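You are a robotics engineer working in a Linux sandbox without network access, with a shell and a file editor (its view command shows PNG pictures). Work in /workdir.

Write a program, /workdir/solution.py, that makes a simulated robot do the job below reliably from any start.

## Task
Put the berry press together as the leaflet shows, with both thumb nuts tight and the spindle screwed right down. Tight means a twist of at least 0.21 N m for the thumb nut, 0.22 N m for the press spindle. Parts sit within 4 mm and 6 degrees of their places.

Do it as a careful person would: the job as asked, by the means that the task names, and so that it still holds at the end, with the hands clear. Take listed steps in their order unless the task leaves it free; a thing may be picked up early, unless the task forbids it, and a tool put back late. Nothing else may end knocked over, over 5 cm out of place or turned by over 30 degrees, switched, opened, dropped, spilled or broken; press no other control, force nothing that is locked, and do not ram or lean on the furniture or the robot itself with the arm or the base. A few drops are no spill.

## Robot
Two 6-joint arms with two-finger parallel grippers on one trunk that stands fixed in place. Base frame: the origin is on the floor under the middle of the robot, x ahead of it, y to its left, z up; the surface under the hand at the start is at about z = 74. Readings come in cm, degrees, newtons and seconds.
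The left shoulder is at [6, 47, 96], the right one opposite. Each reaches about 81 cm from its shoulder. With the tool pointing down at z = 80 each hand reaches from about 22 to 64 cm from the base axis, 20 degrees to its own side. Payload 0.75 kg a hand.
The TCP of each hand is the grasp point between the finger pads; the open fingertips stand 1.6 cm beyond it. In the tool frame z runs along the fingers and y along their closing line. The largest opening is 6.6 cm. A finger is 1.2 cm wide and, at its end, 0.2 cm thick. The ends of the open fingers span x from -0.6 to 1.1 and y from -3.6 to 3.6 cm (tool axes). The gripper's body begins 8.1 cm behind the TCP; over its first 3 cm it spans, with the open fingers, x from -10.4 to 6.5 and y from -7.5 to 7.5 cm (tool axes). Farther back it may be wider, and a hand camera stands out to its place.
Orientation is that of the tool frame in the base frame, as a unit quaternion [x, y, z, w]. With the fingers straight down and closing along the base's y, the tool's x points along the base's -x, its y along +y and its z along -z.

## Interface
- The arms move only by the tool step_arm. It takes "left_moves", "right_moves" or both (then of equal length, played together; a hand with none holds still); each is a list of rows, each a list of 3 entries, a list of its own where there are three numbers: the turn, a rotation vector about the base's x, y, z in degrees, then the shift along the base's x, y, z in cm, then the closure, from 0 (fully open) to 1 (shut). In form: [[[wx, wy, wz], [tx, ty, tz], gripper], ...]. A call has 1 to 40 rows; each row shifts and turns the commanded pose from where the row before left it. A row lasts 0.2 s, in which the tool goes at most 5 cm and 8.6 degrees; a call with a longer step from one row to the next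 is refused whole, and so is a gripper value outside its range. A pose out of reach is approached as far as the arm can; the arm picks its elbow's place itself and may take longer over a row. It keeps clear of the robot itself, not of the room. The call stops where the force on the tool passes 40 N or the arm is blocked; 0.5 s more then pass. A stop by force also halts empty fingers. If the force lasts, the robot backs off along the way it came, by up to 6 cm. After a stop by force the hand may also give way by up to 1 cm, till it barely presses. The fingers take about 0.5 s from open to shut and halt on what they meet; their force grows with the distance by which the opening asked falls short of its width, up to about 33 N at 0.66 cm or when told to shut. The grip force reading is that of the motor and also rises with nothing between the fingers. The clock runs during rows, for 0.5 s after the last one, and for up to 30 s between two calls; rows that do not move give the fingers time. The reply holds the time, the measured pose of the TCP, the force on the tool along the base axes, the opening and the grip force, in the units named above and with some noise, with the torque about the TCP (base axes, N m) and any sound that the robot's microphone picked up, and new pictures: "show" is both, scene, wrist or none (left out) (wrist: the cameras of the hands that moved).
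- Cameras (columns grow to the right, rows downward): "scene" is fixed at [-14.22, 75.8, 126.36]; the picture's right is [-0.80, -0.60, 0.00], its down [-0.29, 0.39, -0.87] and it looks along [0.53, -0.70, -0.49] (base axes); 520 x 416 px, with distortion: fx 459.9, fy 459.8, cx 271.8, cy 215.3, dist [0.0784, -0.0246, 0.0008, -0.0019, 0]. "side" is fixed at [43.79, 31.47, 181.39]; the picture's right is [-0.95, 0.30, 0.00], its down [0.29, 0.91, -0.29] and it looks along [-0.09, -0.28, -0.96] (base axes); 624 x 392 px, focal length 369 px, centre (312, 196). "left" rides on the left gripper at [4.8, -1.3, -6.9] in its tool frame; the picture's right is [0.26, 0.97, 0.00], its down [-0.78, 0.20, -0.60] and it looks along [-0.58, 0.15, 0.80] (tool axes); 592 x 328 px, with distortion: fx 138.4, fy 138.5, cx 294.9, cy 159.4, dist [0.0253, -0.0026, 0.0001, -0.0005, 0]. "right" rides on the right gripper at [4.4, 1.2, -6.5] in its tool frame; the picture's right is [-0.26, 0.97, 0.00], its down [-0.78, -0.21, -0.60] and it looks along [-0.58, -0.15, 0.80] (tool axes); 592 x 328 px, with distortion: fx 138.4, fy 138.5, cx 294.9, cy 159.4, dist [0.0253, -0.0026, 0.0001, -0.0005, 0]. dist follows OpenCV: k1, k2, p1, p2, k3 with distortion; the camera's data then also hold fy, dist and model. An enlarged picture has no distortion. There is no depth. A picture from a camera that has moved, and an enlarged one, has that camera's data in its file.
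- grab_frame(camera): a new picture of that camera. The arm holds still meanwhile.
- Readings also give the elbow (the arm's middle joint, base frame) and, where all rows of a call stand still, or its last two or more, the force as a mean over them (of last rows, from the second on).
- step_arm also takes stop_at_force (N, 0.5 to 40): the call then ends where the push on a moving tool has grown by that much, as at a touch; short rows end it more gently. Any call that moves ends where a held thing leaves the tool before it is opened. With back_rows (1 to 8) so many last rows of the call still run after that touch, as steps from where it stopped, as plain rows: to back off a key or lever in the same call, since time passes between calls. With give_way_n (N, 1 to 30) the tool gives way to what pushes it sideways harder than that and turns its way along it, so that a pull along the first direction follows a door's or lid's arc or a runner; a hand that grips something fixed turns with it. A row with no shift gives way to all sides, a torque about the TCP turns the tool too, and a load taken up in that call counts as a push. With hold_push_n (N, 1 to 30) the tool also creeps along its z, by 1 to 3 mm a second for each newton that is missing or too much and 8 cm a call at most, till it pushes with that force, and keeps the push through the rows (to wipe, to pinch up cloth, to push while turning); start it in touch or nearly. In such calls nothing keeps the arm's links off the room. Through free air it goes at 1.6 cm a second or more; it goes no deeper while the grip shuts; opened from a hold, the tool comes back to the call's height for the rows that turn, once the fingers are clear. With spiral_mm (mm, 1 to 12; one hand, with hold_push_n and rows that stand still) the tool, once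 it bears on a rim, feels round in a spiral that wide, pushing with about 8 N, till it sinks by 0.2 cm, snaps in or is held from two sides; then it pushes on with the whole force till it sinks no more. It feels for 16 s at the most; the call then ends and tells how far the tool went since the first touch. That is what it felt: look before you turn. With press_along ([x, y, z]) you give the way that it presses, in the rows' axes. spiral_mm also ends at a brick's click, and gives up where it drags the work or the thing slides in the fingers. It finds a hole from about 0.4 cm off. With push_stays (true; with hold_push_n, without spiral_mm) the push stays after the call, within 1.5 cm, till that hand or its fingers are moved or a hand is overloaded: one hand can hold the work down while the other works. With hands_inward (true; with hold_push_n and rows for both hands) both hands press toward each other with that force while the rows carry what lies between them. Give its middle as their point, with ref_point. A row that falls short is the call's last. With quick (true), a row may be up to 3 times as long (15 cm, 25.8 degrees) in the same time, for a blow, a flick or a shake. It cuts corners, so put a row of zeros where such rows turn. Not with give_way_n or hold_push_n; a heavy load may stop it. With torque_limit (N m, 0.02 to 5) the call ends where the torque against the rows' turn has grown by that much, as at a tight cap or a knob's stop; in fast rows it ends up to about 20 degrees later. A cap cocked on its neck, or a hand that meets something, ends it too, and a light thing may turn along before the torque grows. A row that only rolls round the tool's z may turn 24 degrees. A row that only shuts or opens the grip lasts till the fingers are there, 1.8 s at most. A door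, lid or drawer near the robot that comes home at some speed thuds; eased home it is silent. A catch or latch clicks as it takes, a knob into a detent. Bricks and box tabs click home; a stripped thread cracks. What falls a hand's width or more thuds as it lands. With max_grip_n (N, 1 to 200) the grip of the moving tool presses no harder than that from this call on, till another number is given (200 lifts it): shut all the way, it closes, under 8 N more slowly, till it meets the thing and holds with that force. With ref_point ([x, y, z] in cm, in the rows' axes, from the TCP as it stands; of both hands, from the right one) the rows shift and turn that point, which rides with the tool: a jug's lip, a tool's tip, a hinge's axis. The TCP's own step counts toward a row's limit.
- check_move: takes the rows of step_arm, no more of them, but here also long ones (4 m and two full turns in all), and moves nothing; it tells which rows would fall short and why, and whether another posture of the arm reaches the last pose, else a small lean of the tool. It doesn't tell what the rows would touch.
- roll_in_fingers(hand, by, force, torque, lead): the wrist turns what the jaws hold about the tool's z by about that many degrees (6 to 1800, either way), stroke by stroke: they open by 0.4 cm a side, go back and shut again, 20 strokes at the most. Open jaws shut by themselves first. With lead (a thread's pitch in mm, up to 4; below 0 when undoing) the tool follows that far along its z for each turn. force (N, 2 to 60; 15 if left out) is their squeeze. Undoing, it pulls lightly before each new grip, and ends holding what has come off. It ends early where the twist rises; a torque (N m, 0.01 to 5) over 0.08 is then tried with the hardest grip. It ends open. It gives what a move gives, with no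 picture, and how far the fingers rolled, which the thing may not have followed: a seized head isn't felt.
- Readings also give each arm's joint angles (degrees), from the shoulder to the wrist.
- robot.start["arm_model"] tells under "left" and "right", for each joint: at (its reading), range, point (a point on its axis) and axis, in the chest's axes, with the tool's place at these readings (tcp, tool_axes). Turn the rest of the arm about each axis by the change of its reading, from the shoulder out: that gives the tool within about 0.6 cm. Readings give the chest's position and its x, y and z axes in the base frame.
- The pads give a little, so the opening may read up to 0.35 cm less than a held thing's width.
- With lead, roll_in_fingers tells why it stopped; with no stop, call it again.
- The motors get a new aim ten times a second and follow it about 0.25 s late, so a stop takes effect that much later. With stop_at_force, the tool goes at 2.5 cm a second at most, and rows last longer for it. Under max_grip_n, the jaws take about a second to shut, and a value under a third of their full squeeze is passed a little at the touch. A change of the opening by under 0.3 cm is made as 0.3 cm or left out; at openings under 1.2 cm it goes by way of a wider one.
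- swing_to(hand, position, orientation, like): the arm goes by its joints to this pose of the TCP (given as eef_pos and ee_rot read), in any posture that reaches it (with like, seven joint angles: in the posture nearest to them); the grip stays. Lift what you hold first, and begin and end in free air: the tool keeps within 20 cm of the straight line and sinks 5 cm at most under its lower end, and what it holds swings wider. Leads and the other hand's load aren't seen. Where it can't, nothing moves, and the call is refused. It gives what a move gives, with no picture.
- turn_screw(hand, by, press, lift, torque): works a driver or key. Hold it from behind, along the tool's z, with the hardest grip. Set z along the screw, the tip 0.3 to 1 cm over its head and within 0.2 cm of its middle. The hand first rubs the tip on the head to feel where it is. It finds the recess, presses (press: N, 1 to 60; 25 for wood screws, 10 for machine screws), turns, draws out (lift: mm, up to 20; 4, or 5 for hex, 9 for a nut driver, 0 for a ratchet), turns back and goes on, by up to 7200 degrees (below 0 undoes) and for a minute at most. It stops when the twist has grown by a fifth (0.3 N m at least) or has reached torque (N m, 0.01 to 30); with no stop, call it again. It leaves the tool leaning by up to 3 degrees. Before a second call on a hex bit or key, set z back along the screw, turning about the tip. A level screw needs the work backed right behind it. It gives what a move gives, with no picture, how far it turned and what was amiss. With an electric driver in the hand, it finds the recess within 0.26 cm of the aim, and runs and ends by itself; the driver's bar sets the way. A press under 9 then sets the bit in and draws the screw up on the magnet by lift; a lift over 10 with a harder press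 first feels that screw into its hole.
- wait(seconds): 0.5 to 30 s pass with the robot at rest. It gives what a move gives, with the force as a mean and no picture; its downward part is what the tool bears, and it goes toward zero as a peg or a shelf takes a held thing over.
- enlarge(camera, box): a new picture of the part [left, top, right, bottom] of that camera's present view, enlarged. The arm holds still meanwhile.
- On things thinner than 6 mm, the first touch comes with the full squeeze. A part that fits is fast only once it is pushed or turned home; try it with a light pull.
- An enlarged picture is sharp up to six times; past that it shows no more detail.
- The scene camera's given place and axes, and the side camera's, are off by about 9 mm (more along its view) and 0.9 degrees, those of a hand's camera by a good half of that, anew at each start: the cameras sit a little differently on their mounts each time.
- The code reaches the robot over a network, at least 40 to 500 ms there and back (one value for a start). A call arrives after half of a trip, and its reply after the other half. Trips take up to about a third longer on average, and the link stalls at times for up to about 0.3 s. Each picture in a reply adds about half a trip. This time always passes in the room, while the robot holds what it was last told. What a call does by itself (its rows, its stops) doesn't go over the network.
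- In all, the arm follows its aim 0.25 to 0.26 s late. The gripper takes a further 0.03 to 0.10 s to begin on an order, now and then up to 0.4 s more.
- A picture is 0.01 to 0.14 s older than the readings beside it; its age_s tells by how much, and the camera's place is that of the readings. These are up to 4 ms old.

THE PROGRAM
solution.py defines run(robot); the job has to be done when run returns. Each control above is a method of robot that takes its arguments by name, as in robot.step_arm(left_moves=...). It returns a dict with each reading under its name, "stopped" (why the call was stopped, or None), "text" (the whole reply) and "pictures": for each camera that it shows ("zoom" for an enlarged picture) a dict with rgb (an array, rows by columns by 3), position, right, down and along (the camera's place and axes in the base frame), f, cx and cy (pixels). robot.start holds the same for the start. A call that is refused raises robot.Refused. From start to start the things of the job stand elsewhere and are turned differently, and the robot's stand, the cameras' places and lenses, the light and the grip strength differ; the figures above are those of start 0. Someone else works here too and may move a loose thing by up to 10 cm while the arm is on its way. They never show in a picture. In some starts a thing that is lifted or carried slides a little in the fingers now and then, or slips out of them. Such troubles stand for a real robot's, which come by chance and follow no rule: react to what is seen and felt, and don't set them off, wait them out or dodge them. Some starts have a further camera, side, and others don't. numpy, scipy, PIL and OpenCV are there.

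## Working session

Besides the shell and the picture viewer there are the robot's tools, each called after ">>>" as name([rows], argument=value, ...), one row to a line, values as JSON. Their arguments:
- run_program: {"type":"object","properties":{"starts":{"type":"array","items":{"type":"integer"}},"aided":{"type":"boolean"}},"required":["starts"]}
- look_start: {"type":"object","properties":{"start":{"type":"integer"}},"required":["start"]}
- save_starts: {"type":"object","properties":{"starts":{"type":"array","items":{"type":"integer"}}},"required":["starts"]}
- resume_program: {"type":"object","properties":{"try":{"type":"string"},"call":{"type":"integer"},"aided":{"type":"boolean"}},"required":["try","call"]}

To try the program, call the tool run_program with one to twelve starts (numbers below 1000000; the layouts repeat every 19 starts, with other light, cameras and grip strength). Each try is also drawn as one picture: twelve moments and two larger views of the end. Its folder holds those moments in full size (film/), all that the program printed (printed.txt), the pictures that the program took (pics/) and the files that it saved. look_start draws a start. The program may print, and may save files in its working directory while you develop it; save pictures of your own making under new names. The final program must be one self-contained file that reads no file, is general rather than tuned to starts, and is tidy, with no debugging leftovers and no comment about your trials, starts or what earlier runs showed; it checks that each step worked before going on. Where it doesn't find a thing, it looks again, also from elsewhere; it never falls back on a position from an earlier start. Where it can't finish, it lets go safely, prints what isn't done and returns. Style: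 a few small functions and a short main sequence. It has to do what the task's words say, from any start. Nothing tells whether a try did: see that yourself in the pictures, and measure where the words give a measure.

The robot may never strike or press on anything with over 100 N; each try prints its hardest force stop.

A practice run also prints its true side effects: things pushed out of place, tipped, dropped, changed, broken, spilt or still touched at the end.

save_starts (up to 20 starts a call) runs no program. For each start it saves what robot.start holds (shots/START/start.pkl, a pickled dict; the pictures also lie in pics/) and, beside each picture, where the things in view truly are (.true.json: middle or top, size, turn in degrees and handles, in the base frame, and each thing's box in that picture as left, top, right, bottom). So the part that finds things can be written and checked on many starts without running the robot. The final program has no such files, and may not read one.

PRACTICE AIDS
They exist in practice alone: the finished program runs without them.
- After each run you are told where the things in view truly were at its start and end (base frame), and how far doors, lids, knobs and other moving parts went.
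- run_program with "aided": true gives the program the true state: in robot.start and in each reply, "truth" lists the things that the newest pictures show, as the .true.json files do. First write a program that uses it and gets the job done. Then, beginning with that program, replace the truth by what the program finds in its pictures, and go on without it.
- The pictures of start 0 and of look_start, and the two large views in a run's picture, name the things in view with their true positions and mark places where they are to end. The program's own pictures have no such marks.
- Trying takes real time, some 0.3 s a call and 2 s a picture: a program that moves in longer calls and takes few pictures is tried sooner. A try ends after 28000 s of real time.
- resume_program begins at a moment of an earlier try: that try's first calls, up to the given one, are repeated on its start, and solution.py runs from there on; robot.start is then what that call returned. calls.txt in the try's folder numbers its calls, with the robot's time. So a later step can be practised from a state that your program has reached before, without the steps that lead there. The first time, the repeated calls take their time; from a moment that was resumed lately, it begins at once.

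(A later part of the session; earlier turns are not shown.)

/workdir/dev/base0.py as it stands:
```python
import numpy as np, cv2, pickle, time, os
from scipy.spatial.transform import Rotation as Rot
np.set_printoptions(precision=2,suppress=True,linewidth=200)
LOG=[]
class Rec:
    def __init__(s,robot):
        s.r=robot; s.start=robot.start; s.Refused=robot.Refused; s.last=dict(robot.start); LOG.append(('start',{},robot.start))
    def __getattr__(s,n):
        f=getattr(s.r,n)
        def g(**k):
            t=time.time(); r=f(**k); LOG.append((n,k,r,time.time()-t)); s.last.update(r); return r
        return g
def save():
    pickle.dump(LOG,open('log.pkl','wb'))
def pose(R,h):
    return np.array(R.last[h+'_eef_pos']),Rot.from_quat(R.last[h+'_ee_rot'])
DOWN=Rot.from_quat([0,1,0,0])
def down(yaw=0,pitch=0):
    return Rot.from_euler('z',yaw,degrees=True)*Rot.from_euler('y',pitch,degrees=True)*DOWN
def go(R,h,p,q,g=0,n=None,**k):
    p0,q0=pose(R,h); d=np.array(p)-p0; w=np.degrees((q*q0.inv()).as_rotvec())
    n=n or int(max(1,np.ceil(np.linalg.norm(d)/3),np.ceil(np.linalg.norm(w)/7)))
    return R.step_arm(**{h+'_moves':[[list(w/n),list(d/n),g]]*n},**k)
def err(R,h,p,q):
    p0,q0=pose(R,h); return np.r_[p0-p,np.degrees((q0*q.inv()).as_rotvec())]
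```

```bash
cd /workdir; d=$(ls -d runs/* | tail -1); ls $d $d/pics; cat $d/printed.txt | cut -c1-200
```

```text
runs/003_start3:
calls.txt
film
film.png
log.pkl
pics
printed.txt
solution.py

runs/003_start3/pics:
000_left.json
000_left.png
000_right.json
000_right.png
000_scene.json
000_scene.png
000_side.json
000_side.png
009_right.json
009_right.png
011_zoom.json
011_zoom.png
098_right.json
098_right.png
100_zoom.json
100_zoom.png
101_right.json
101_right.png
101_scene.json
101_scene.png
/workdir/runs/003_start3 2
svd 0.08979487419128418
t: 2.9
left_eef_pos: [30.27, 41.94, 108.32]
left_ee_rot: [-0.003, 1.0, -0.003, 0.0]
left_contact_force: [6.5, -1.7, 1.9]
left_ft_torque: [0.04, -0.21, 0.07]
left_finger_gap: 6.6
left_grasp_force: 0.0
left_joint angles: [11.5, -20.9, 0.0, 106.8, 0.3, 94.1, 11.8]
left_elbow: [1.0, 48.0, 126.19]
right_eef_pos: [31.96, -15.08, 106.04]
right_ee_rot: [-0.002, 1.0, -0.006, -0.004]
right_contact_force: [1.1, 1.9, 1.7]
right_ft_torque: [-0.04, 0.11, 0.0]
right_finger_gap: 6.6
right_grasp_force: 0.0
right_joint angles: [50.9, 10.9, 0.0, 75.9, -0.1, 94.1, 50.7]
right_elbow: [13.3, -38.09, 124.29]
left joints allow a turn about the tool's z of: [180.0, -160.0]
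chest position: [0.02, 0.01, 96.0]
chest axes: [[1.0, 0.0, 0.0], [0.0, 1.0, 0.0], [0.0, 0.0, 1.0]]
it 4.8 [-0.17 -0.44 -0.03 -0.46  0.23  0.23] [-7.4, -8.7, -1.3] [-0.25, 0.14, 0.03]
it 5.9 [ 0.06  0.06  0.    0.11 -0.23 -0.34] [-7.1, -9.7, -1.4] [-0.12, -0.04, 0.04]
it 7.1 [ 0.06  0.17  0.    0.34 -0.23  0.  ] [-0.7, -2.0, 0.6] [-0.27, 0.05, -0.02]
it 8.2 [ 0.02  0.15  0.    0.34 -0.11  0.  ] [-4.1, -4.2, -1.8] [0.09, -0.19, 0.03]
it 9.4 [-0.01  0.04  0.   -0.11  0.11  0.  ] [-3.2, -4.0, -0.6] [0.24, -0.11, -0.01]
it 10.5 [-0.02  0.04 -0.01 -0.11  0.11  0.  ] [-3.6, -4.4, -1.4] [0.27, -0.09, 0.02]
ax 0 1 [-0.06 -0.03 -0.02 -0.34  0.23  0.  ] [-8.5, -8.7, -2.1]
ax 0 1 [ 0.   -0.01 -0.07 -0.34  0.23  0.  ] [-7.0, -8.3, -2.0]
ax 0 1 [ 0.15 -0.09  0.   -0.34  0.23  0.  ] [-7.2, -9.3, -2.9]
ax 0 1 [ 0.37 -0.04 -0.01 -0.34  0.23  0.  ] [-8.6, -9.9, -3.5]
ax 0 1 [ 0.55 -0.05 -0.07 -0.34  0.23  0.  ] [-8.4, -9.9, -2.3]
ax 0 1 [ 0.68 -0.08 -0.04 -0.34  0.23  0.  ] [-8.7, -11.0, -2.8]
ax 0 -1 [ 0.69 -0.06 -0.03 -0.34  0.23  0.  ] [-4.9, -5.4, -1.6]
ax 0 -1 [ 0.69 -0.06 -0.04 -0.34  0.23  0.  ] [-0.8, -1.1, 0.4]
ax 0 -1 [ 0.54 -0.05 -0.15 -0.46  0.34  0.  ] [4.2, 5.4, 2.7]
ax 0 -1 [ 0.39 -0.08 -0.33 -0.69  0.46  0.  ] [6.1, 7.6, 2.6]
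ax 0 -1 [ 0.23 -0.07 -0.57 -0.92  0.57  0.  ] [7.7, 8.1, 1.1]
ax 0 -1 [ 0.21 -0.09 -0.64 -0.92  0.69  0.  ] [7.7, 9.3, 2.9]
ax 0 -1 [ 0.05 -0.09 -0.81 -1.15  0.8   0.  ] [8.7, 10.8, 1.3]
ax 0 -1 [-0.18 -0.08 -1.03 -1.26  0.92  0.  ] [10.0, 11.7, 0.8]
ax 0 -1 [-0.31 -0.06 -1.09 -1.15  0.92  0.  ] [9.7, 13.5, 1.6]
ax 0 -1 [-0.42 -0.04 -1.   -1.15  0.92  0.  ] [9.6, 12.9, 1.9]
ax 0 -1 [-0.5  -0.13 -1.02 -1.15  0.92  0.  ] [10.3, 12.4, 1.3]
ax 0 -1 [-0.67 -0.07 -0.96 -1.15  0.92  0.  ] [9.8, 11.9, 1.0]
ax 0 1 [-0.71 -0.07 -0.99 -1.15  0.92  0.  ] [7.1, 8.5, 0.3]
ax 0 1 [-0.71 -0.07 -0.96 -1.15  0.92  0.  ] [0.4, 0.9, -2.9]
ax 0 1 [-0.65 -0.02 -0.81 -1.03  0.69  0.  ] [-2.7, -3.8, -5.5]
ax 0 1 [-0.46 -0.03 -0.69 -0.8   0.57  0.  ] [-3.9, -5.1, -4.5]
ax 0 1 [-0.33 -0.04 -0.43 -0.57  0.46  0.  ] [-4.1, -5.5, -3.9]
ax 0 1 [-0.21 -0.02 -0.3  -0.46  0.46  0.  ] [-5.6, -6.5, -3.4]
ax 1 1 [-0.14  0.04 -0.07 -0.34  0.23  0.  ] [-7.2, -10.8, -2.9]
ax 1 1 [-0.09  0.11  0.   -0.23  0.23  0.  ] [-7.9, -10.7, -2.5]
ax 1 1 [-0.04  0.19  0.   -0.23  0.23  0.  ] [-7.5, -10.1, -2.6]
ax 1 1 [ 0.03  0.33  0.01 -0.23  0.23  0.  ] [-6.7, -8.7, -2.0]
ax 1 1 [ 0.05  0.47 -0.05 -0.34  0.23  0.  ] [-7.4, -10.9, -4.4]
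ax 1 1 [ 0.06  0.59 -0.05 -0.23  0.23  0.  ] [-7.4, -10.7, -4.0]
ax 1 -1 [ 0.07  0.6  -0.04 -0.23  0.23  0.  ] [-3.5, -4.5, -1.2]
ax 1 -1 [ 0.05  0.59 -0.06 -0.34  0.23  0.  ] [3.5, 5.6, 2.7]
ax 1 -1 [-0.02  0.5  -0.23 -0.46  0.34  0.  ] [4.9, 6.4, 2.2]
ax 1 -1 [-0.09  0.39 -0.53 -0.8   0.57  0.  ] [7.2, 9.0, 2.3]
ax 1 -1 [-0.15  0.3  -0.66 -0.92  0.69  0.  ] [8.3, 9.5, 3.3]
ax 1 -1 [-0.11  0.09 -0.94 -1.15  0.92  0.  ] [9.9, 12.3, 2.2]
ax 1 -1 [-0.14  0.02 -1.01 -1.26  1.03  0.  ] [9.7, 13.1, 1.5]
ax 1 -1 [-0.15 -0.2  -0.96 -1.15  1.03  0.  ] [9.9, 12.9, 2.4]
ax 1 -1 [-0.12 -0.34 -0.98 -1.15  0.92  0.  ] [9.5, 13.0, 0.9]
ax 1 -1 [-0.15 -0.5  -1.03 -1.15  0.92  0.  ] [10.7, 13.2, 1.5]
ax 1 -1 [-0.17 -0.64 -1.01 -1.15  0.92  0.11] [9.9, 12.9, 0.6]
ax 1 -1 [-0.14 -0.84 -0.94 -1.03  0.92  0.  ] [9.6, 11.9, 1.4]
ax 1 1 [-0.14 -0.84 -0.93 -1.03  0.92  0.  ] [4.4, 5.5, -0.9]
ax 1 1 [-0.13 -0.83 -0.9  -1.03  0.92  0.  ] [-1.8, -1.7, -3.7]
ax 1 1 [ 0.03 -0.62 -0.45 -0.57  0.46  0.  ] [-4.0, -5.9, -4.4]
ax 1 1 [ 0.01 -0.5  -0.28 -0.34  0.34  0.  ] [-6.2, -6.8, -4.0]
ax 1 1 [-0.01 -0.35 -0.09 -0.34  0.23  0.  ] [-6.8, -9.9, -2.9]
ax 1 1 [-0.02 -0.19 -0.06 -0.23  0.23  0.  ] [-8.0, -10.3, -3.2]
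ax 2 1 [ 0.   -0.21  0.08 -0.23  0.23  0.  ] [-7.8, -8.7, -2.6]
ax 2 1 [-0.03 -0.23  0.18 -0.34  0.23  0.  ] [-7.0, -9.6, -4.0]
ax 2 1 [ 0.01 -0.17  0.43 -0.23  0.23  0.  ] [-8.3, -8.3, -2.9]
ax 2 1 [ 0.01 -0.17  0.54 -0.23  0.23  0.  ] [-7.9, -10.3, -4.2]
ax 2 1 [ 0.   -0.18  0.55 -0.34  0.23  0.  ] [-4.7, -6.6, -2.5]
ax 2 1 [-0.03 -0.2   0.65 -0.46  0.34  0.  ] [-5.7, -7.9, -4.8]
ax 2 -1 [-0.03 -0.18  0.66 -0.46  0.34  0.  ] [-5.7, -7.5, -3.8]
ax 2 -1 [-0.02 -0.18  0.67 -0.46  0.34  0.  ] [-3.5, -4.2, 0.0]
ax 2 -1 [ 0.04 -0.07  0.66 -0.11  0.11  0.  ] [-0.3, 0.2, 2.5]
ax 2 -1 [ 0.07 -0.04  0.63  0.    0.    0.  ] [-0.1, 0.0, 3.3]
ax 2 -1 [ 0.04 -0.1   0.36 -0.11  0.11  0.  ] [2.9, 2.3, 4.3]
ax 2 -1 [ 0.07 -0.06  0.34  0.    0.    0.  ] [1.2, 1.7, 3.5]
ax 2 -1 [ 0.01 -0.1   0.06 -0.11  0.11  0.  ] [3.2, 3.0, 3.8]
ax 2 -1 [ 0.06 -0.05  0.03  0.    0.    0.  ] [1.1, 2.7, 4.0]
ax 2 -1 [ 0.02 -0.08 -0.19 -0.11  0.11  0.  ] [1.4, 2.9, 3.7]
ax 2 -1 [ 0.06 -0.04 -0.24  0.11  0.    0.  ] [0.9, 1.8, 2.6]
ax 2 -1 [ 0.06 -0.06 -0.37  0.    0.    0.  ] [1.4, 1.9, 3.8]
ax 2 -1 [ 0.01 -0.1  -0.55  0.    0.11  0.  ] [2.7, 2.8, 3.8]
ax 2 1 [ 0.   -0.11 -0.6  -0.11  0.11  0.  ] [-1.9, -3.4, 0.7]
ax 2 1 [-0.03 -0.13 -0.65 -0.23  0.23  0.  ] [-5.1, -7.3, -2.3]
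ax 2 1 [-0.05 -0.15 -0.61 -0.34  0.34  0.11] [-6.9, -9.0, -3.3]
ax 2 1 [-0.06 -0.15 -0.48 -0.34  0.34  0.11] [-6.3, -8.7, -3.9]
ax 2 1 [-0.07 -0.13 -0.33 -0.34  0.34  0.11] [-6.5, -7.6, -3.3]
ax 2 1 [-0.06 -0.13 -0.2  -0.34  0.34  0.11] [-6.8, -7.2, -3.1]
t: 96.3
left_eef_pos: [29.94, 41.95, 108.38]
left_ee_rot: [-0.003, 1.0, -0.004, -0.002]
left_contact_force: [0.1, -0.3, 0.1]
left_mean force: [0.31, -0.21, -0.03]
left_ft_torque: [-0.03, -0.01, 0.02]
left_finger_gap: 6.6
left_grasp_force: 0.0
left_joint angles: [11.5, -21.4, 0.0, 107.1, 0.5, 94.4, 11.8]
left_elbow: [0.68, 48.1, 126.1]
right_eef_pos: [36.94, -8.13, 96.85]
right_ee_rot: [-0.001, 1.0, -0.004, -0.004]
right_contact_force: [-6.1, -8.4, -2.4]
right_mean force: [-6.74, -8.87, -3.61]
right_ft_torque: [0.23, -0.12, 0.04]
right_finger_gap: 0.0
right_grasp_force: 24.7
right_joint angles: [51.4, 29.5, 0.0, 64.9, 0.1, 86.1, 51.3]
right_elbow: [18.39, -31.39, 119.18]
right joints allow a turn about the tool's z of: [120.0, -220.0]
chest position: [0.02, 0.01, 96.0]
chest axes: [[1.0, 0.0, 0.0], [0.0, 1.0, 0.0], [0.0, 0.0, 1.0]]
t: 99.1
left_eef_pos: [29.94, 41.95, 108.39]
left_ee_rot: [-0.003, 1.0, -0.004, -0.002]
left_contact_force: [-0.3, -0.3, -0.5]
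left_mean force: [0.22, 0.14, 0.24]
left_ft_torque: [0.03, 0.0, 0.05]
left_finger_gap: 6.6
left_grasp_force: 0.0
left_joint angles: [11.5, -21.4, 0.0, 107.1, 0.5, 94.4, 11.8]
left_elbow: [0.68, 48.1, 126.1]
right_eef_pos: [36.94, -8.12, 96.88]
right_ee_rot: [-0.001, 1.0, -0.004, -0.004]
right_contact_force: [-7.2, -8.4, -2.3]
right_mean force: [-6.38, -8.78, -3.34]
right_ft_torque: [0.27, -0.15, 0.06]
right_finger_gap: 1.99
right_grasp_force: 0.1
right_joint angles: [51.5, 29.6, 0.0, 64.8, 0.1, 86.3, 51.3]
right_elbow: [18.5, -31.4, 119.21]
right joints allow a turn about the tool's z of: [120.0, -220.0]
chest position: [0.02, 0.01, 96.0]
chest axes: [[1.0, 0.0, 0.0], [0.0, 1.0, 0.0], [0.0, 0.0, 1.0]]
0.8685188381760208 [0.8, 1.0, 0.9]
```

```bash
cd /workdir; python3 -c "
import cv2,numpy as np,glob
d='runs/003_start3/pics/'
ims=[cv2.imread(d+x+'.png') for x in ['009_right','011_zoom','098_right','100_zoom']]
print([i.shape for i in ims])
cv2.imwrite('/tmp/a.png',cv2.resize(np.vstack([np.hstack(ims[0:2]),np.hstack(ims[2:4])]),None,fx=1.5,fy=1.5,interpolation=cv2.INTER_CUBIC))
"; cat runs/003_start3/pics/011_zoom.json runs/003_start3/pics/009_right.json; python3 -c "
import pickle
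L=pickle.load(open('/workdir/runs/003_start3/log.pkl','rb'))
for l in L:
    if l[0] in('enlarge','grab_frame'): print(l[0],list(l[2].keys()),l[2]['text'], {k:{a:b for a,b in v.items() if a!='rgb'} for k,v in l[2]['pictures'].items()})
print(list(L[2][2].keys()))
"
```

```text
[(328, 592, 3), (328, 592, 3), (328, 592, 3), (328, 592, 3)]
{"position": [32.14, -6.7, 103.98], "right": [0.2533, 0.9674, -0.0011], "down": [0.777, -0.2029, 0.5959], "along": [0.5762, -0.1518, -0.8031], "f": 418.7, "cx": 292.4, "cy": 326.2, "age_s": 0.112}{"position": [32.14, -6.7, 103.98], "right": [0.2533, 0.9674, -0.0009], "down": [0.777, -0.203, 0.5959], "along": [0.5763, -0.1516, -0.803], "f": 138.4, "cx": 294.9, "cy": 159.4, "fy": 138.5, "dist": [0.0253, -0.0026, 0.0001, -0.0005, 0], "model": "radial", "age_s": 0.103}grab_frame ['stopped', 'text', 'taken', 'truth', 'pictures'] taken {'right': {'position': array([ 32.14,  -6.7 , 103.98]), 'right': array([ 2.533e-01,  9.674e-01, -9.000e-04]), 'down': array([ 0.777 , -0.203 ,  0.5959]), 'along': array([ 0.5763, -0.1516, -0.803 ]), 'f': 138.4, 'cx': 294.9, 'cy': 159.4, 'fy': 138.5, 'dist': array([ 0.0253, -0.0026,  0.0001, -0.0005,  0.    ]), 'model': 'radial', 'age_s': 0.103}}
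enlarge ['stopped', 'text', '3.03 times; it has an f, cx and cy of its own', 'truth', 'pictures'] 3.03 times; it has an f, cx and cy of its own {'zoom': {'position': array([ 32.14,  -6.7 , 103.98]), 'right': array([ 0.2533,  0.9674, -0.0011]), 'down': array([ 0.777 , -0.2029,  0.5959]), 'along': array([ 0.5762, -0.1518, -0.8031]), 'f': 418.7, 'cx': 292.4, 'cy': 326.2, 'age_s': 0.112}}
enlarge ['stopped', 'text', '3.00 times; it has an f, cx and cy of its own', 'truth', 'pictures'] 3.00 times; it has an f, cx and cy of its own {'zoom': {'position': array([ 32.14,  -6.79, 103.9 ]), 'right': array([ 0.2529,  0.9675, -0.0073]), 'down': array([ 0.7802, -0.1995,  0.5929]), 'along': array([ 0.5722, -0.1556, -0.8052]), 'f': 414.6, 'cx': 292.4, 'cy': 165.2, 'age_s': 0.111}}
['stopped', 'text', 't', 'left_eef_pos', 'left_ee_rot', 'left_contact_force', 'left_ft_torque', 'left_finger_gap', 'left_grasp_force', 'left_joint angles', 'left_elbow', 'right_eef_pos', 'right_ee_rot', 'right_contact_force', 'right_ft_torque', 'right_finger_gap', 'right_grasp_force', 'right_joint angles', 'right_elbow', "right joints allow a turn about the tool's z of", 'chest position', 'chest axes', 'truth', 'pictures']
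```

View /tmp/a.png

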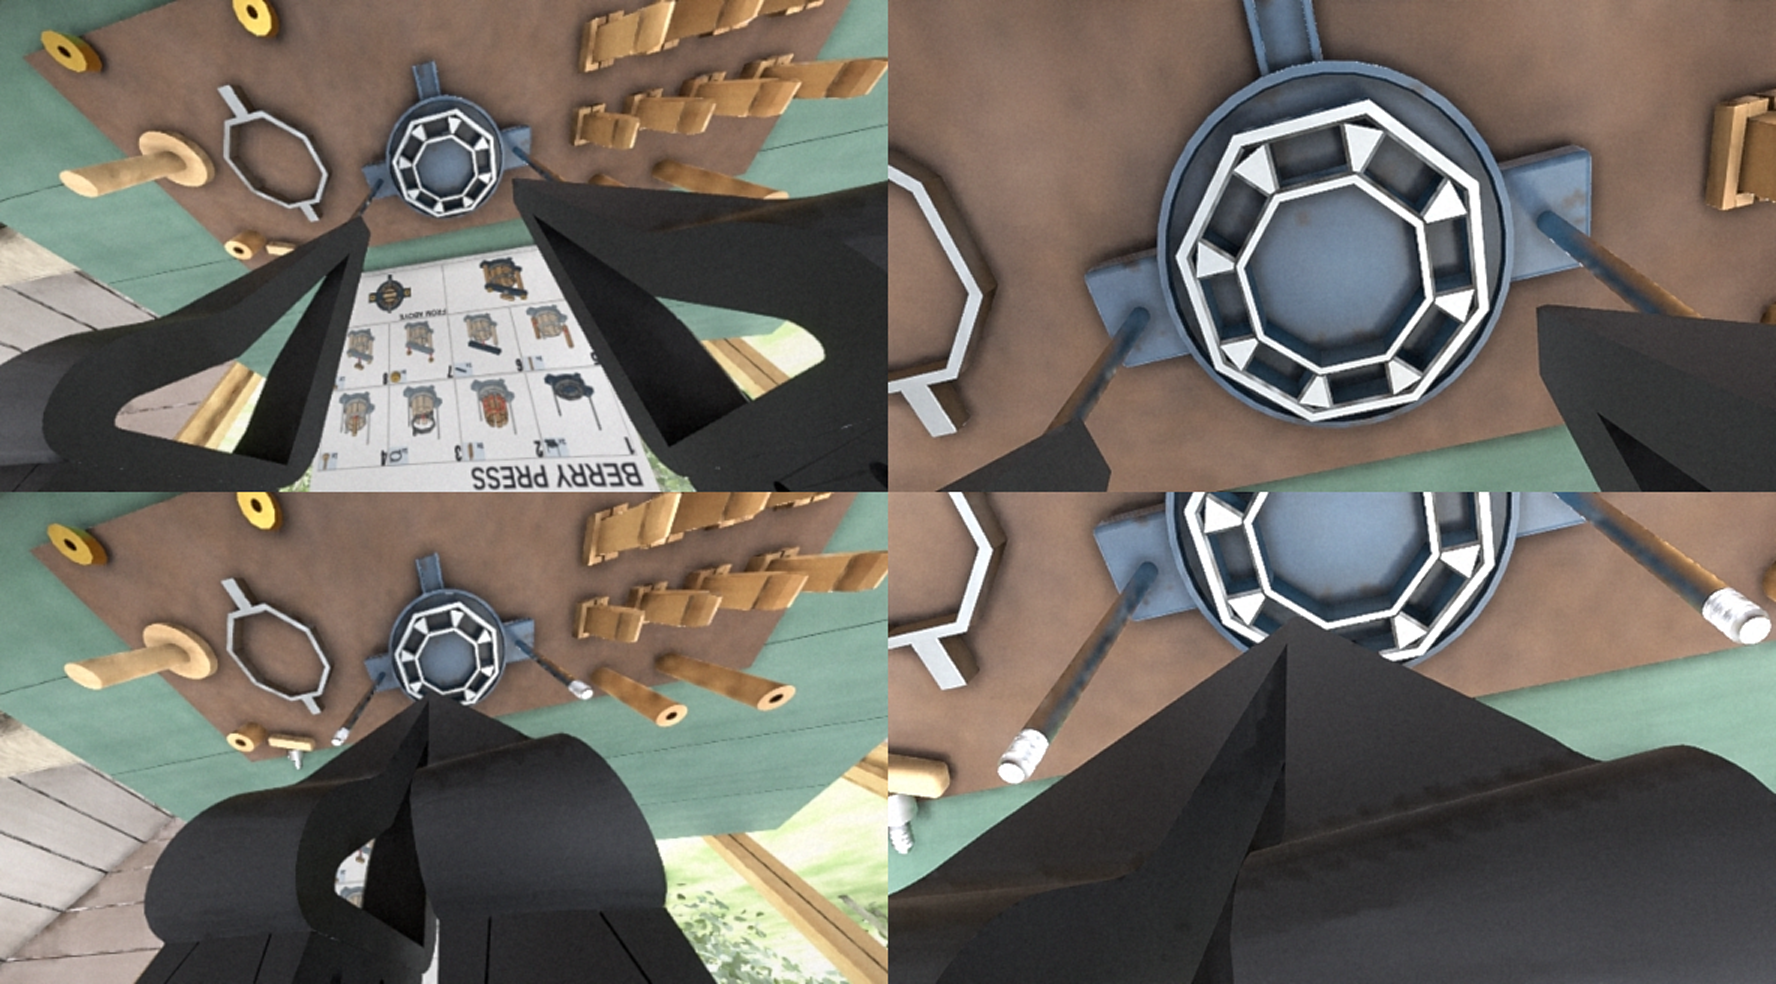

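```bash
cd /workdir; cat >> dev/base0.py <<'E'
def proj(pic,P):
    v=np.atleast_2d(P)-pic['position']; x=v@pic['right']/(v@pic['along']); y=v@pic['down']/(v@pic['along'])
    if 'dist' in pic:
        k=pic['dist']; r2=x*x+y*y; s=1+k[0]*r2+k[1]*r2*r2; x,y=x*s+2*k[2]*x*y+k[3]*(r2+2*x*x),y*s+k[2]*(r2+2*y*y)+2*k[3]*x*y
    return np.c_[x*pic['f']+pic['cx'],y*pic.get('fy',pic['f'])+pic['cy']]
def zoom(R,cam,pic,P,z):
    H,W=pic['rgb'].shape[:2]; u,v=proj(pic,P)[0]; w,h=W/z/2,H/z/2
    u=np.clip(u,w,W-w); v=np.clip(v,h,H-h)
    return R.enlarge(camera=cam,box=[int(round(u-w)),int(round(v-h)),int(round(u+w)),int(round(v+h))])
E
cat dev/base0.py > solution.py; cat >> solution.py <<'E'
def run(robot):
    R=Rec(robot); t0=time.time()
    T={}
    for t in robot.start['truth'] if isinstance(robot.start['truth'],list) else robot.start['truth']['things']: T.setdefault(t['name'],[]).append(np.array(t['centre']))
    p=min(T['hollow post'],key=lambda c:c[1]); O=np.array([p[0]-9.5,p[1]-20,75.2])
    r=R.step_arm(left_moves=[[[0,0,0],[0,0,0],0]],right_moves=[[[0,0,0],[0,0,0],0]])
    go(R,'left',[28,48,112],down()); go(R,'right',[28,-48,112],down())
    for cam in ['scene','side']:
        pic=R.grab_frame(camera=cam)['pictures'][cam]
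        zoom(R,cam,pic,O+[0,0,6],2.5);zoom(R,cam,pic,O+[0,0,2],5); zoom(R,cam,pic,O+[0,8.6,15],6); zoom(R,cam,pic,O+[2,25,4],3); zoom(R,cam,pic,O+[-5.5,33.5,4],6)
        for n in ['basket hoop','press ram','press beam','press spindle','thumb nut']:
            if n in T: zoom(R,cam,pic,T[n][0],6 if n!='press beam' else 4)
    for h,s in (('right',-1),('left',1)):
        for dx,dy,z,yaw,pit in [(0,0,22,0,0),(0,0,30,0,0),(-6,8*s,22,0,0),(6,8*s,22,0,0),(4,-6*s,22,0,0),(0,0,22,45,0),(0,0,22,90,0),(0,0,22,-45,0),(0,0,22,-90,0),(0,0,22,0,0),(-4,0,24,0,-20),(8,0,24,0,20),(-8,20*s,22,0,0),(4,20*s,22,0,0)]:
            P=O+[dx,dy,z]; q=down(yaw,pit)
            go(R,h,P,q); r=go(R,h,P,q,show='wrist'); pic=r['pictures'][h]
            zoom(R,h,pic,O+[0,0,2],2.5)
        go(R,h,[28,48*s,112],down())
    print(time.time()-t0)
    save()
E
```

```text
(no output)
```

>>> run_program(starts=[1,8,14], aided=true)

```text
start 1: the program ran to its end; ended at 98 s after 111 calls; force stops 0; side effects: none; picture: runs/004_start1/film.png
truly, at the start (base frame, cm): oak stave middle [37.5, 19.0, 79.3], turned -90.0 degrees; oak stave middle [37.5, 24.5, 79.3], turned -90.0 degrees; oak stave middle [37.5, 30.0, 79.3], turned -90.0 degrees; oak stave middle [37.5, 35.5, 79.3], turned -90.0 degrees; oak stave middle [44.5, 19.0, 79.3], turned -90.0 degrees; oak stave middle [44.5, 24.5, 79.3], turned -90.0 degrees; oak stave middle [44.5, 30.0, 79.3], turned -90.0 degrees; oak stave middle [44.5, 35.5, 79.3], turned -90.0 degrees; basket hoop middle [40.5, -18.5, 76.0], turned -90.0 degrees; press ram middle [37.2, -30.8, 79.9], turned 46.0 degrees; press beam middle [30.2, 4.3, 76.2], turned -93.0 degrees; hollow post middle [52.5, 22.0, 80.7], turned -90.0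 degrees; hollow post middle [52.5, 30.0, 80.7], turned -90.0 degrees; thumb nut middle [25.0, -12.4, 75.3], turned 88.0 degrees; thumb nut middle [24.6, -30.8, 75.0], turned -88.0 degrees; press spindle middle [46.2, -29.6, 76.3], turned 161.0 degrees
truly, at the end (base frame, cm): oak stave middle [37.5, 19.0, 79.3], turned -90.0 degrees; oak stave middle [37.5, 24.5, 79.3], turned -90.0 degrees; oak stave middle [37.5, 30.0, 79.3], turned -90.0 degrees; oak stave middle [37.5, 35.5, 79.3], turned -90.0 degrees; oak stave middle [44.5, 19.0, 79.3], turned -90.0 degrees; oak stave middle [44.5, 24.5, 79.3], turned -90.0 degrees; oak stave middle [44.5, 30.0, 79.3], turned -90.0 degrees; oak stave middle [44.5, 35.5, 79.3], turned -90.0 degrees; basket hoop middle [40.5, -18.5, 76.0], turned -90.0 degrees; press ram middle [37.2, -30.8, 79.9], turned 46.0 degrees; press beam middle [30.2, 4.3, 76.2], turned -93.0 degrees; hollow post middle [52.5, 22.0, 80.7], turned -90.0 degrees; hollow post middle [52.5, 30.0, 80.7], turned -90.0 degrees; thumb nut middle [25.0, -12.4, 75.3], turned 88.0 degrees; thumb nut middle [24.6, -30.8, 75.0], turned -88.0 degrees; press spindle middle [46.2, -29.6, 76.3], turned 161.0 degrees
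101.81041741371155

start 8: the program ran to its end; ended at 94 s after 111 calls; force stops 0; side effects: none; picture: runs/004_start8/film.png
truly, at the start (base frame, cm): oak stave middle [32.5, 19.0, 79.3], turned -90.0 degrees; oak stave middle [32.5, 24.5, 79.3], turned -90.0 degrees; oak stave middle [32.5, 30.0, 79.3], turned -90.0 degrees; oak stave middle [32.5, 35.5, 79.3], turned -90.0 degrees; oak stave middle [39.5, 19.0, 79.3], turned -90.0 degrees; oak stave middle [39.5, 24.5, 79.3], turned -90.0 degrees; oak stave middle [39.5, 30.0, 79.3], turned -90.0 degrees; oak stave middle [39.5, 35.5, 79.3], turned -90.0 degrees; basket hoop middle [33.3, -19.3, 76.0], turned 176.0 degrees; press ram middle [24.4, -39.0, 79.5], turned -169.0 degrees; press beam middle [25.0, 27.0, 76.2], turned -90.0 degrees; hollow post middle [47.5, 22.0, 80.7], turned -90.0 degrees; hollow post middle [47.5, 30.0, 80.7], turned -90.0 degrees; thumb nut middle [20.0, -28.0, 75.3], turned 54.0 degrees; thumb nut middle [35.6, -32.6, 76.0], turned 156.0 degrees; press spindle middle [45.0, -31.0, 78.9], turned -90.0 degrees
truly, at the end (base frame, cm): oak stave middle [32.5, 19.0, 79.3], turned -90.0 degrees; oak stave middle [32.5, 24.5, 79.3], turned -90.0 degrees; oak stave middle [32.5, 30.0, 79.3], turned -90.0 degrees; oak stave middle [32.5, 35.5, 79.3], turned -90.0 degrees; oak stave middle [39.5, 19.0, 79.3], turned -90.0 degrees; oak stave middle [39.5, 24.5, 79.3], turned -90.0 degrees; oak stave middle [39.5, 30.0, 79.3], turned -90.0 degrees; oak stave middle [39.5, 35.5, 79.3], turned -90.0 degrees; basket hoop middle [33.3, -19.3, 76.0], turned 176.0 degrees; press ram middle [24.4, -39.0, 79.5], turned -169.0 degrees; press beam middle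 [25.0, 27.0, 76.2], turned -90.0 degrees; hollow post middle [47.5, 22.0, 80.7], turned -90.0 degrees; hollow post middle [47.5, 30.0, 80.7], turned -90.0 degrees; thumb nut middle [20.0, -28.0, 75.3], turned 54.0 degrees; thumb nut middle [35.6, -32.6, 76.0], turned 156.0 degrees; press spindle middle [45.0, -31.0, 78.9], turned -90.0 degrees
97.10817170143127

start 14: the program ran to its end; ended at 107 s after 111 calls; force stops 0; side effects: none; picture: runs/004_start14/film.png
truly, at the start (base frame, cm): oak stave middle [47.5, 19.0, 79.3], turned -90.0 degrees; oak stave middle [47.5, 24.5, 79.3], turned -90.0 degrees; oak stave middle [47.5, 30.0, 79.3], turned -90.0 degrees; oak stave middle [47.5, 35.5, 79.3], turned -90.0 degrees; oak stave middle [54.5, 19.0, 79.3], turned -90.0 degrees; oak stave middle [54.5, 24.5, 79.3], turned -90.0 degrees; oak stave middle [54.5, 30.0, 79.3], turned -90.0 degrees; oak stave middle [54.5, 35.5, 79.3], turned -90.0 degrees; basket hoop middle [50.5, -18.5, 76.0], turned -90.0 degrees; press ram middle [48.1, -33.8, 79.9], turned 150.0 degrees; press beam middle [36.7, 15.2, 76.2], turned -84.0 degrees; hollow post middle [62.5, 22.0, 80.7], turned -90.0 degrees; hollow post middle [62.5, 30.0, 80.7], turned -90.0 degrees; thumb nut middle [34.7, -19.8, 75.0], turned -93.0 degrees; thumb nut middle [36.6, -30.5, 76.0], turned -132.0 degrees; press spindle middle [65.7, -27.4, 76.6], turned 122.0 degrees
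truly, at the end (base frame, cm): oak stave middle [47.5, 19.0, 79.3], turned -90.0 degrees; oak stave middle [47.5, 24.5, 79.3], turned -90.0 degrees; oak stave middle [47.5, 30.0, 79.3], turned -90.0 degrees; oak stave middle [47.5, 35.5, 79.3], turned -90.0 degrees; oak stave middle [54.5, 19.0, 79.3], turned -90.0 degrees; oak stave middle [54.5, 24.5, 79.3], turned -90.0 degrees; oak stave middle [54.5, 30.0, 79.3], turned -90.0 degrees; oak stave middle [54.5, 35.5, 79.3], turned -90.0 degrees; basket hoop middle [50.5, -18.5, 76.0], turned -90.0 degrees; press ram middle [48.1, -33.8, 79.9], turned 150.0 degrees; press beam middle [36.7, 15.2, 76.2], turned -84.0 degrees; hollow post middle [62.5, 22.0, 80.7], turned -90.0 degrees; hollow post middle [62.5, 30.0, 80.7], turned -90.0 degrees; thumb nut middle [34.7, -19.8, 75.0], turned -93.0 degrees; thumb nut middle [36.6, -30.5, 76.0], turned -132.0 degrees; press spindle middle [65.7, -27.4, 76.6], turned 122.0 degrees
102.61398458480835
```

```bash
cd /workdir; ls runs; ls -la runs/*/log.pkl; df -h /workdir /tmp
```

```text
002_start3
003_start3
004_start1
004_start14
004_start8
-rw-r--r-- 1 agent agent  6466634 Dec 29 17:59 runs/003_start3/log.pkl
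-rw-r--r-- 1 agent agent 50833344 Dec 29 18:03 runs/004_start1/log.pkl
-rw-r--r-- 1 agent agent 50837167 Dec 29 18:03 runs/004_start14/log.pkl
-rw-r--r-- 1 agent agent 50829843 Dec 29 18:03 runs/004_start8/log.pkl
Filesystem      Size  Used Avail Use% Mounted on
/dev/vda        252G  1.7G   80G   3% /
/dev/vda        252G  1.7G   80G   3% /
```

```bash
cd /workdir; cat > dev/ld.py <<'E'
import pickle,numpy as np,cv2
def pics(run):
    L=pickle.load(open(f'/workdir/runs/{run}/log.pkl','rb')); out=[]; last={}
    for l in L:
        last={**last,**{k:v for k,v in l[2].items() if k!='pictures'}}
        for k,p in (l[2].get('pictures') or {}).items():
            p=dict(p); p['cam']=l[1].get('camera',k); p['zoom']=k=='zoom'; p['st']=last; out.append(p)
    return out
def mont(ims,cols,path='/tmp/a.png',s=1,rgb=True):
    ims=[i['rgb'] if isinstance(i,dict) else i for i in ims]
    H=max(i.shape[0] for i in ims);W=max(i.shape[1] for i in ims); rows=(len(ims)+cols-1)//cols
    M=np.zeros((rows*H,cols*W,3),np.uint8)
    for k,i in enumerate(ims):
        if i.ndim==2: i=np.dstack([i]*3)
        M[k//cols*H:k//cols*H+i.shape[0],k%cols*W:k%cols*W+i.shape[1]]=i
    if s!=1: M=cv2.resize(M,None,fx=s,fy=s,interpolation=cv2.INTER_CUBIC if s>1 else cv2.INTER_AREA)
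    cv2.imwrite(path,M[...,::-1] if rgb else M)
E
python3 -c "
import sys; sys.path.insert(0,'dev')
from ld import *
P=pics('004_start1'); print([(i,p['cam'],p['zoom']) for i,p in enumerate(P)][:30])
mont(P[5:14],3,'/tmp/a.png')
P=pics('004_start8'); mont(P[5:14],3,'/tmp/b.png')
"
```

```text
[(0, 'scene', False), (1, 'right', False), (2, 'left', False), (3, 'side', False), (4, 'scene', False), (5, 'scene', True), (6, 'scene', True), (7, 'scene', True), (8, 'scene', True), (9, 'scene', True), (10, 'scene', True), (11, 'scene', True), (12, 'scene', True), (13, 'scene', True), (14, 'scene', True), (15, 'side', False), (16, 'side', True), (17, 'side', True), (18, 'side', True), (19, 'side', True), (20, 'side', True), (21, 'side', True), (22, 'side', True), (23, 'side', True), (24, 'side', True), (25, 'side', True), (26, 'right', False), (27, 'right', True), (28, 'right', False), (29, 'right', True)]
```

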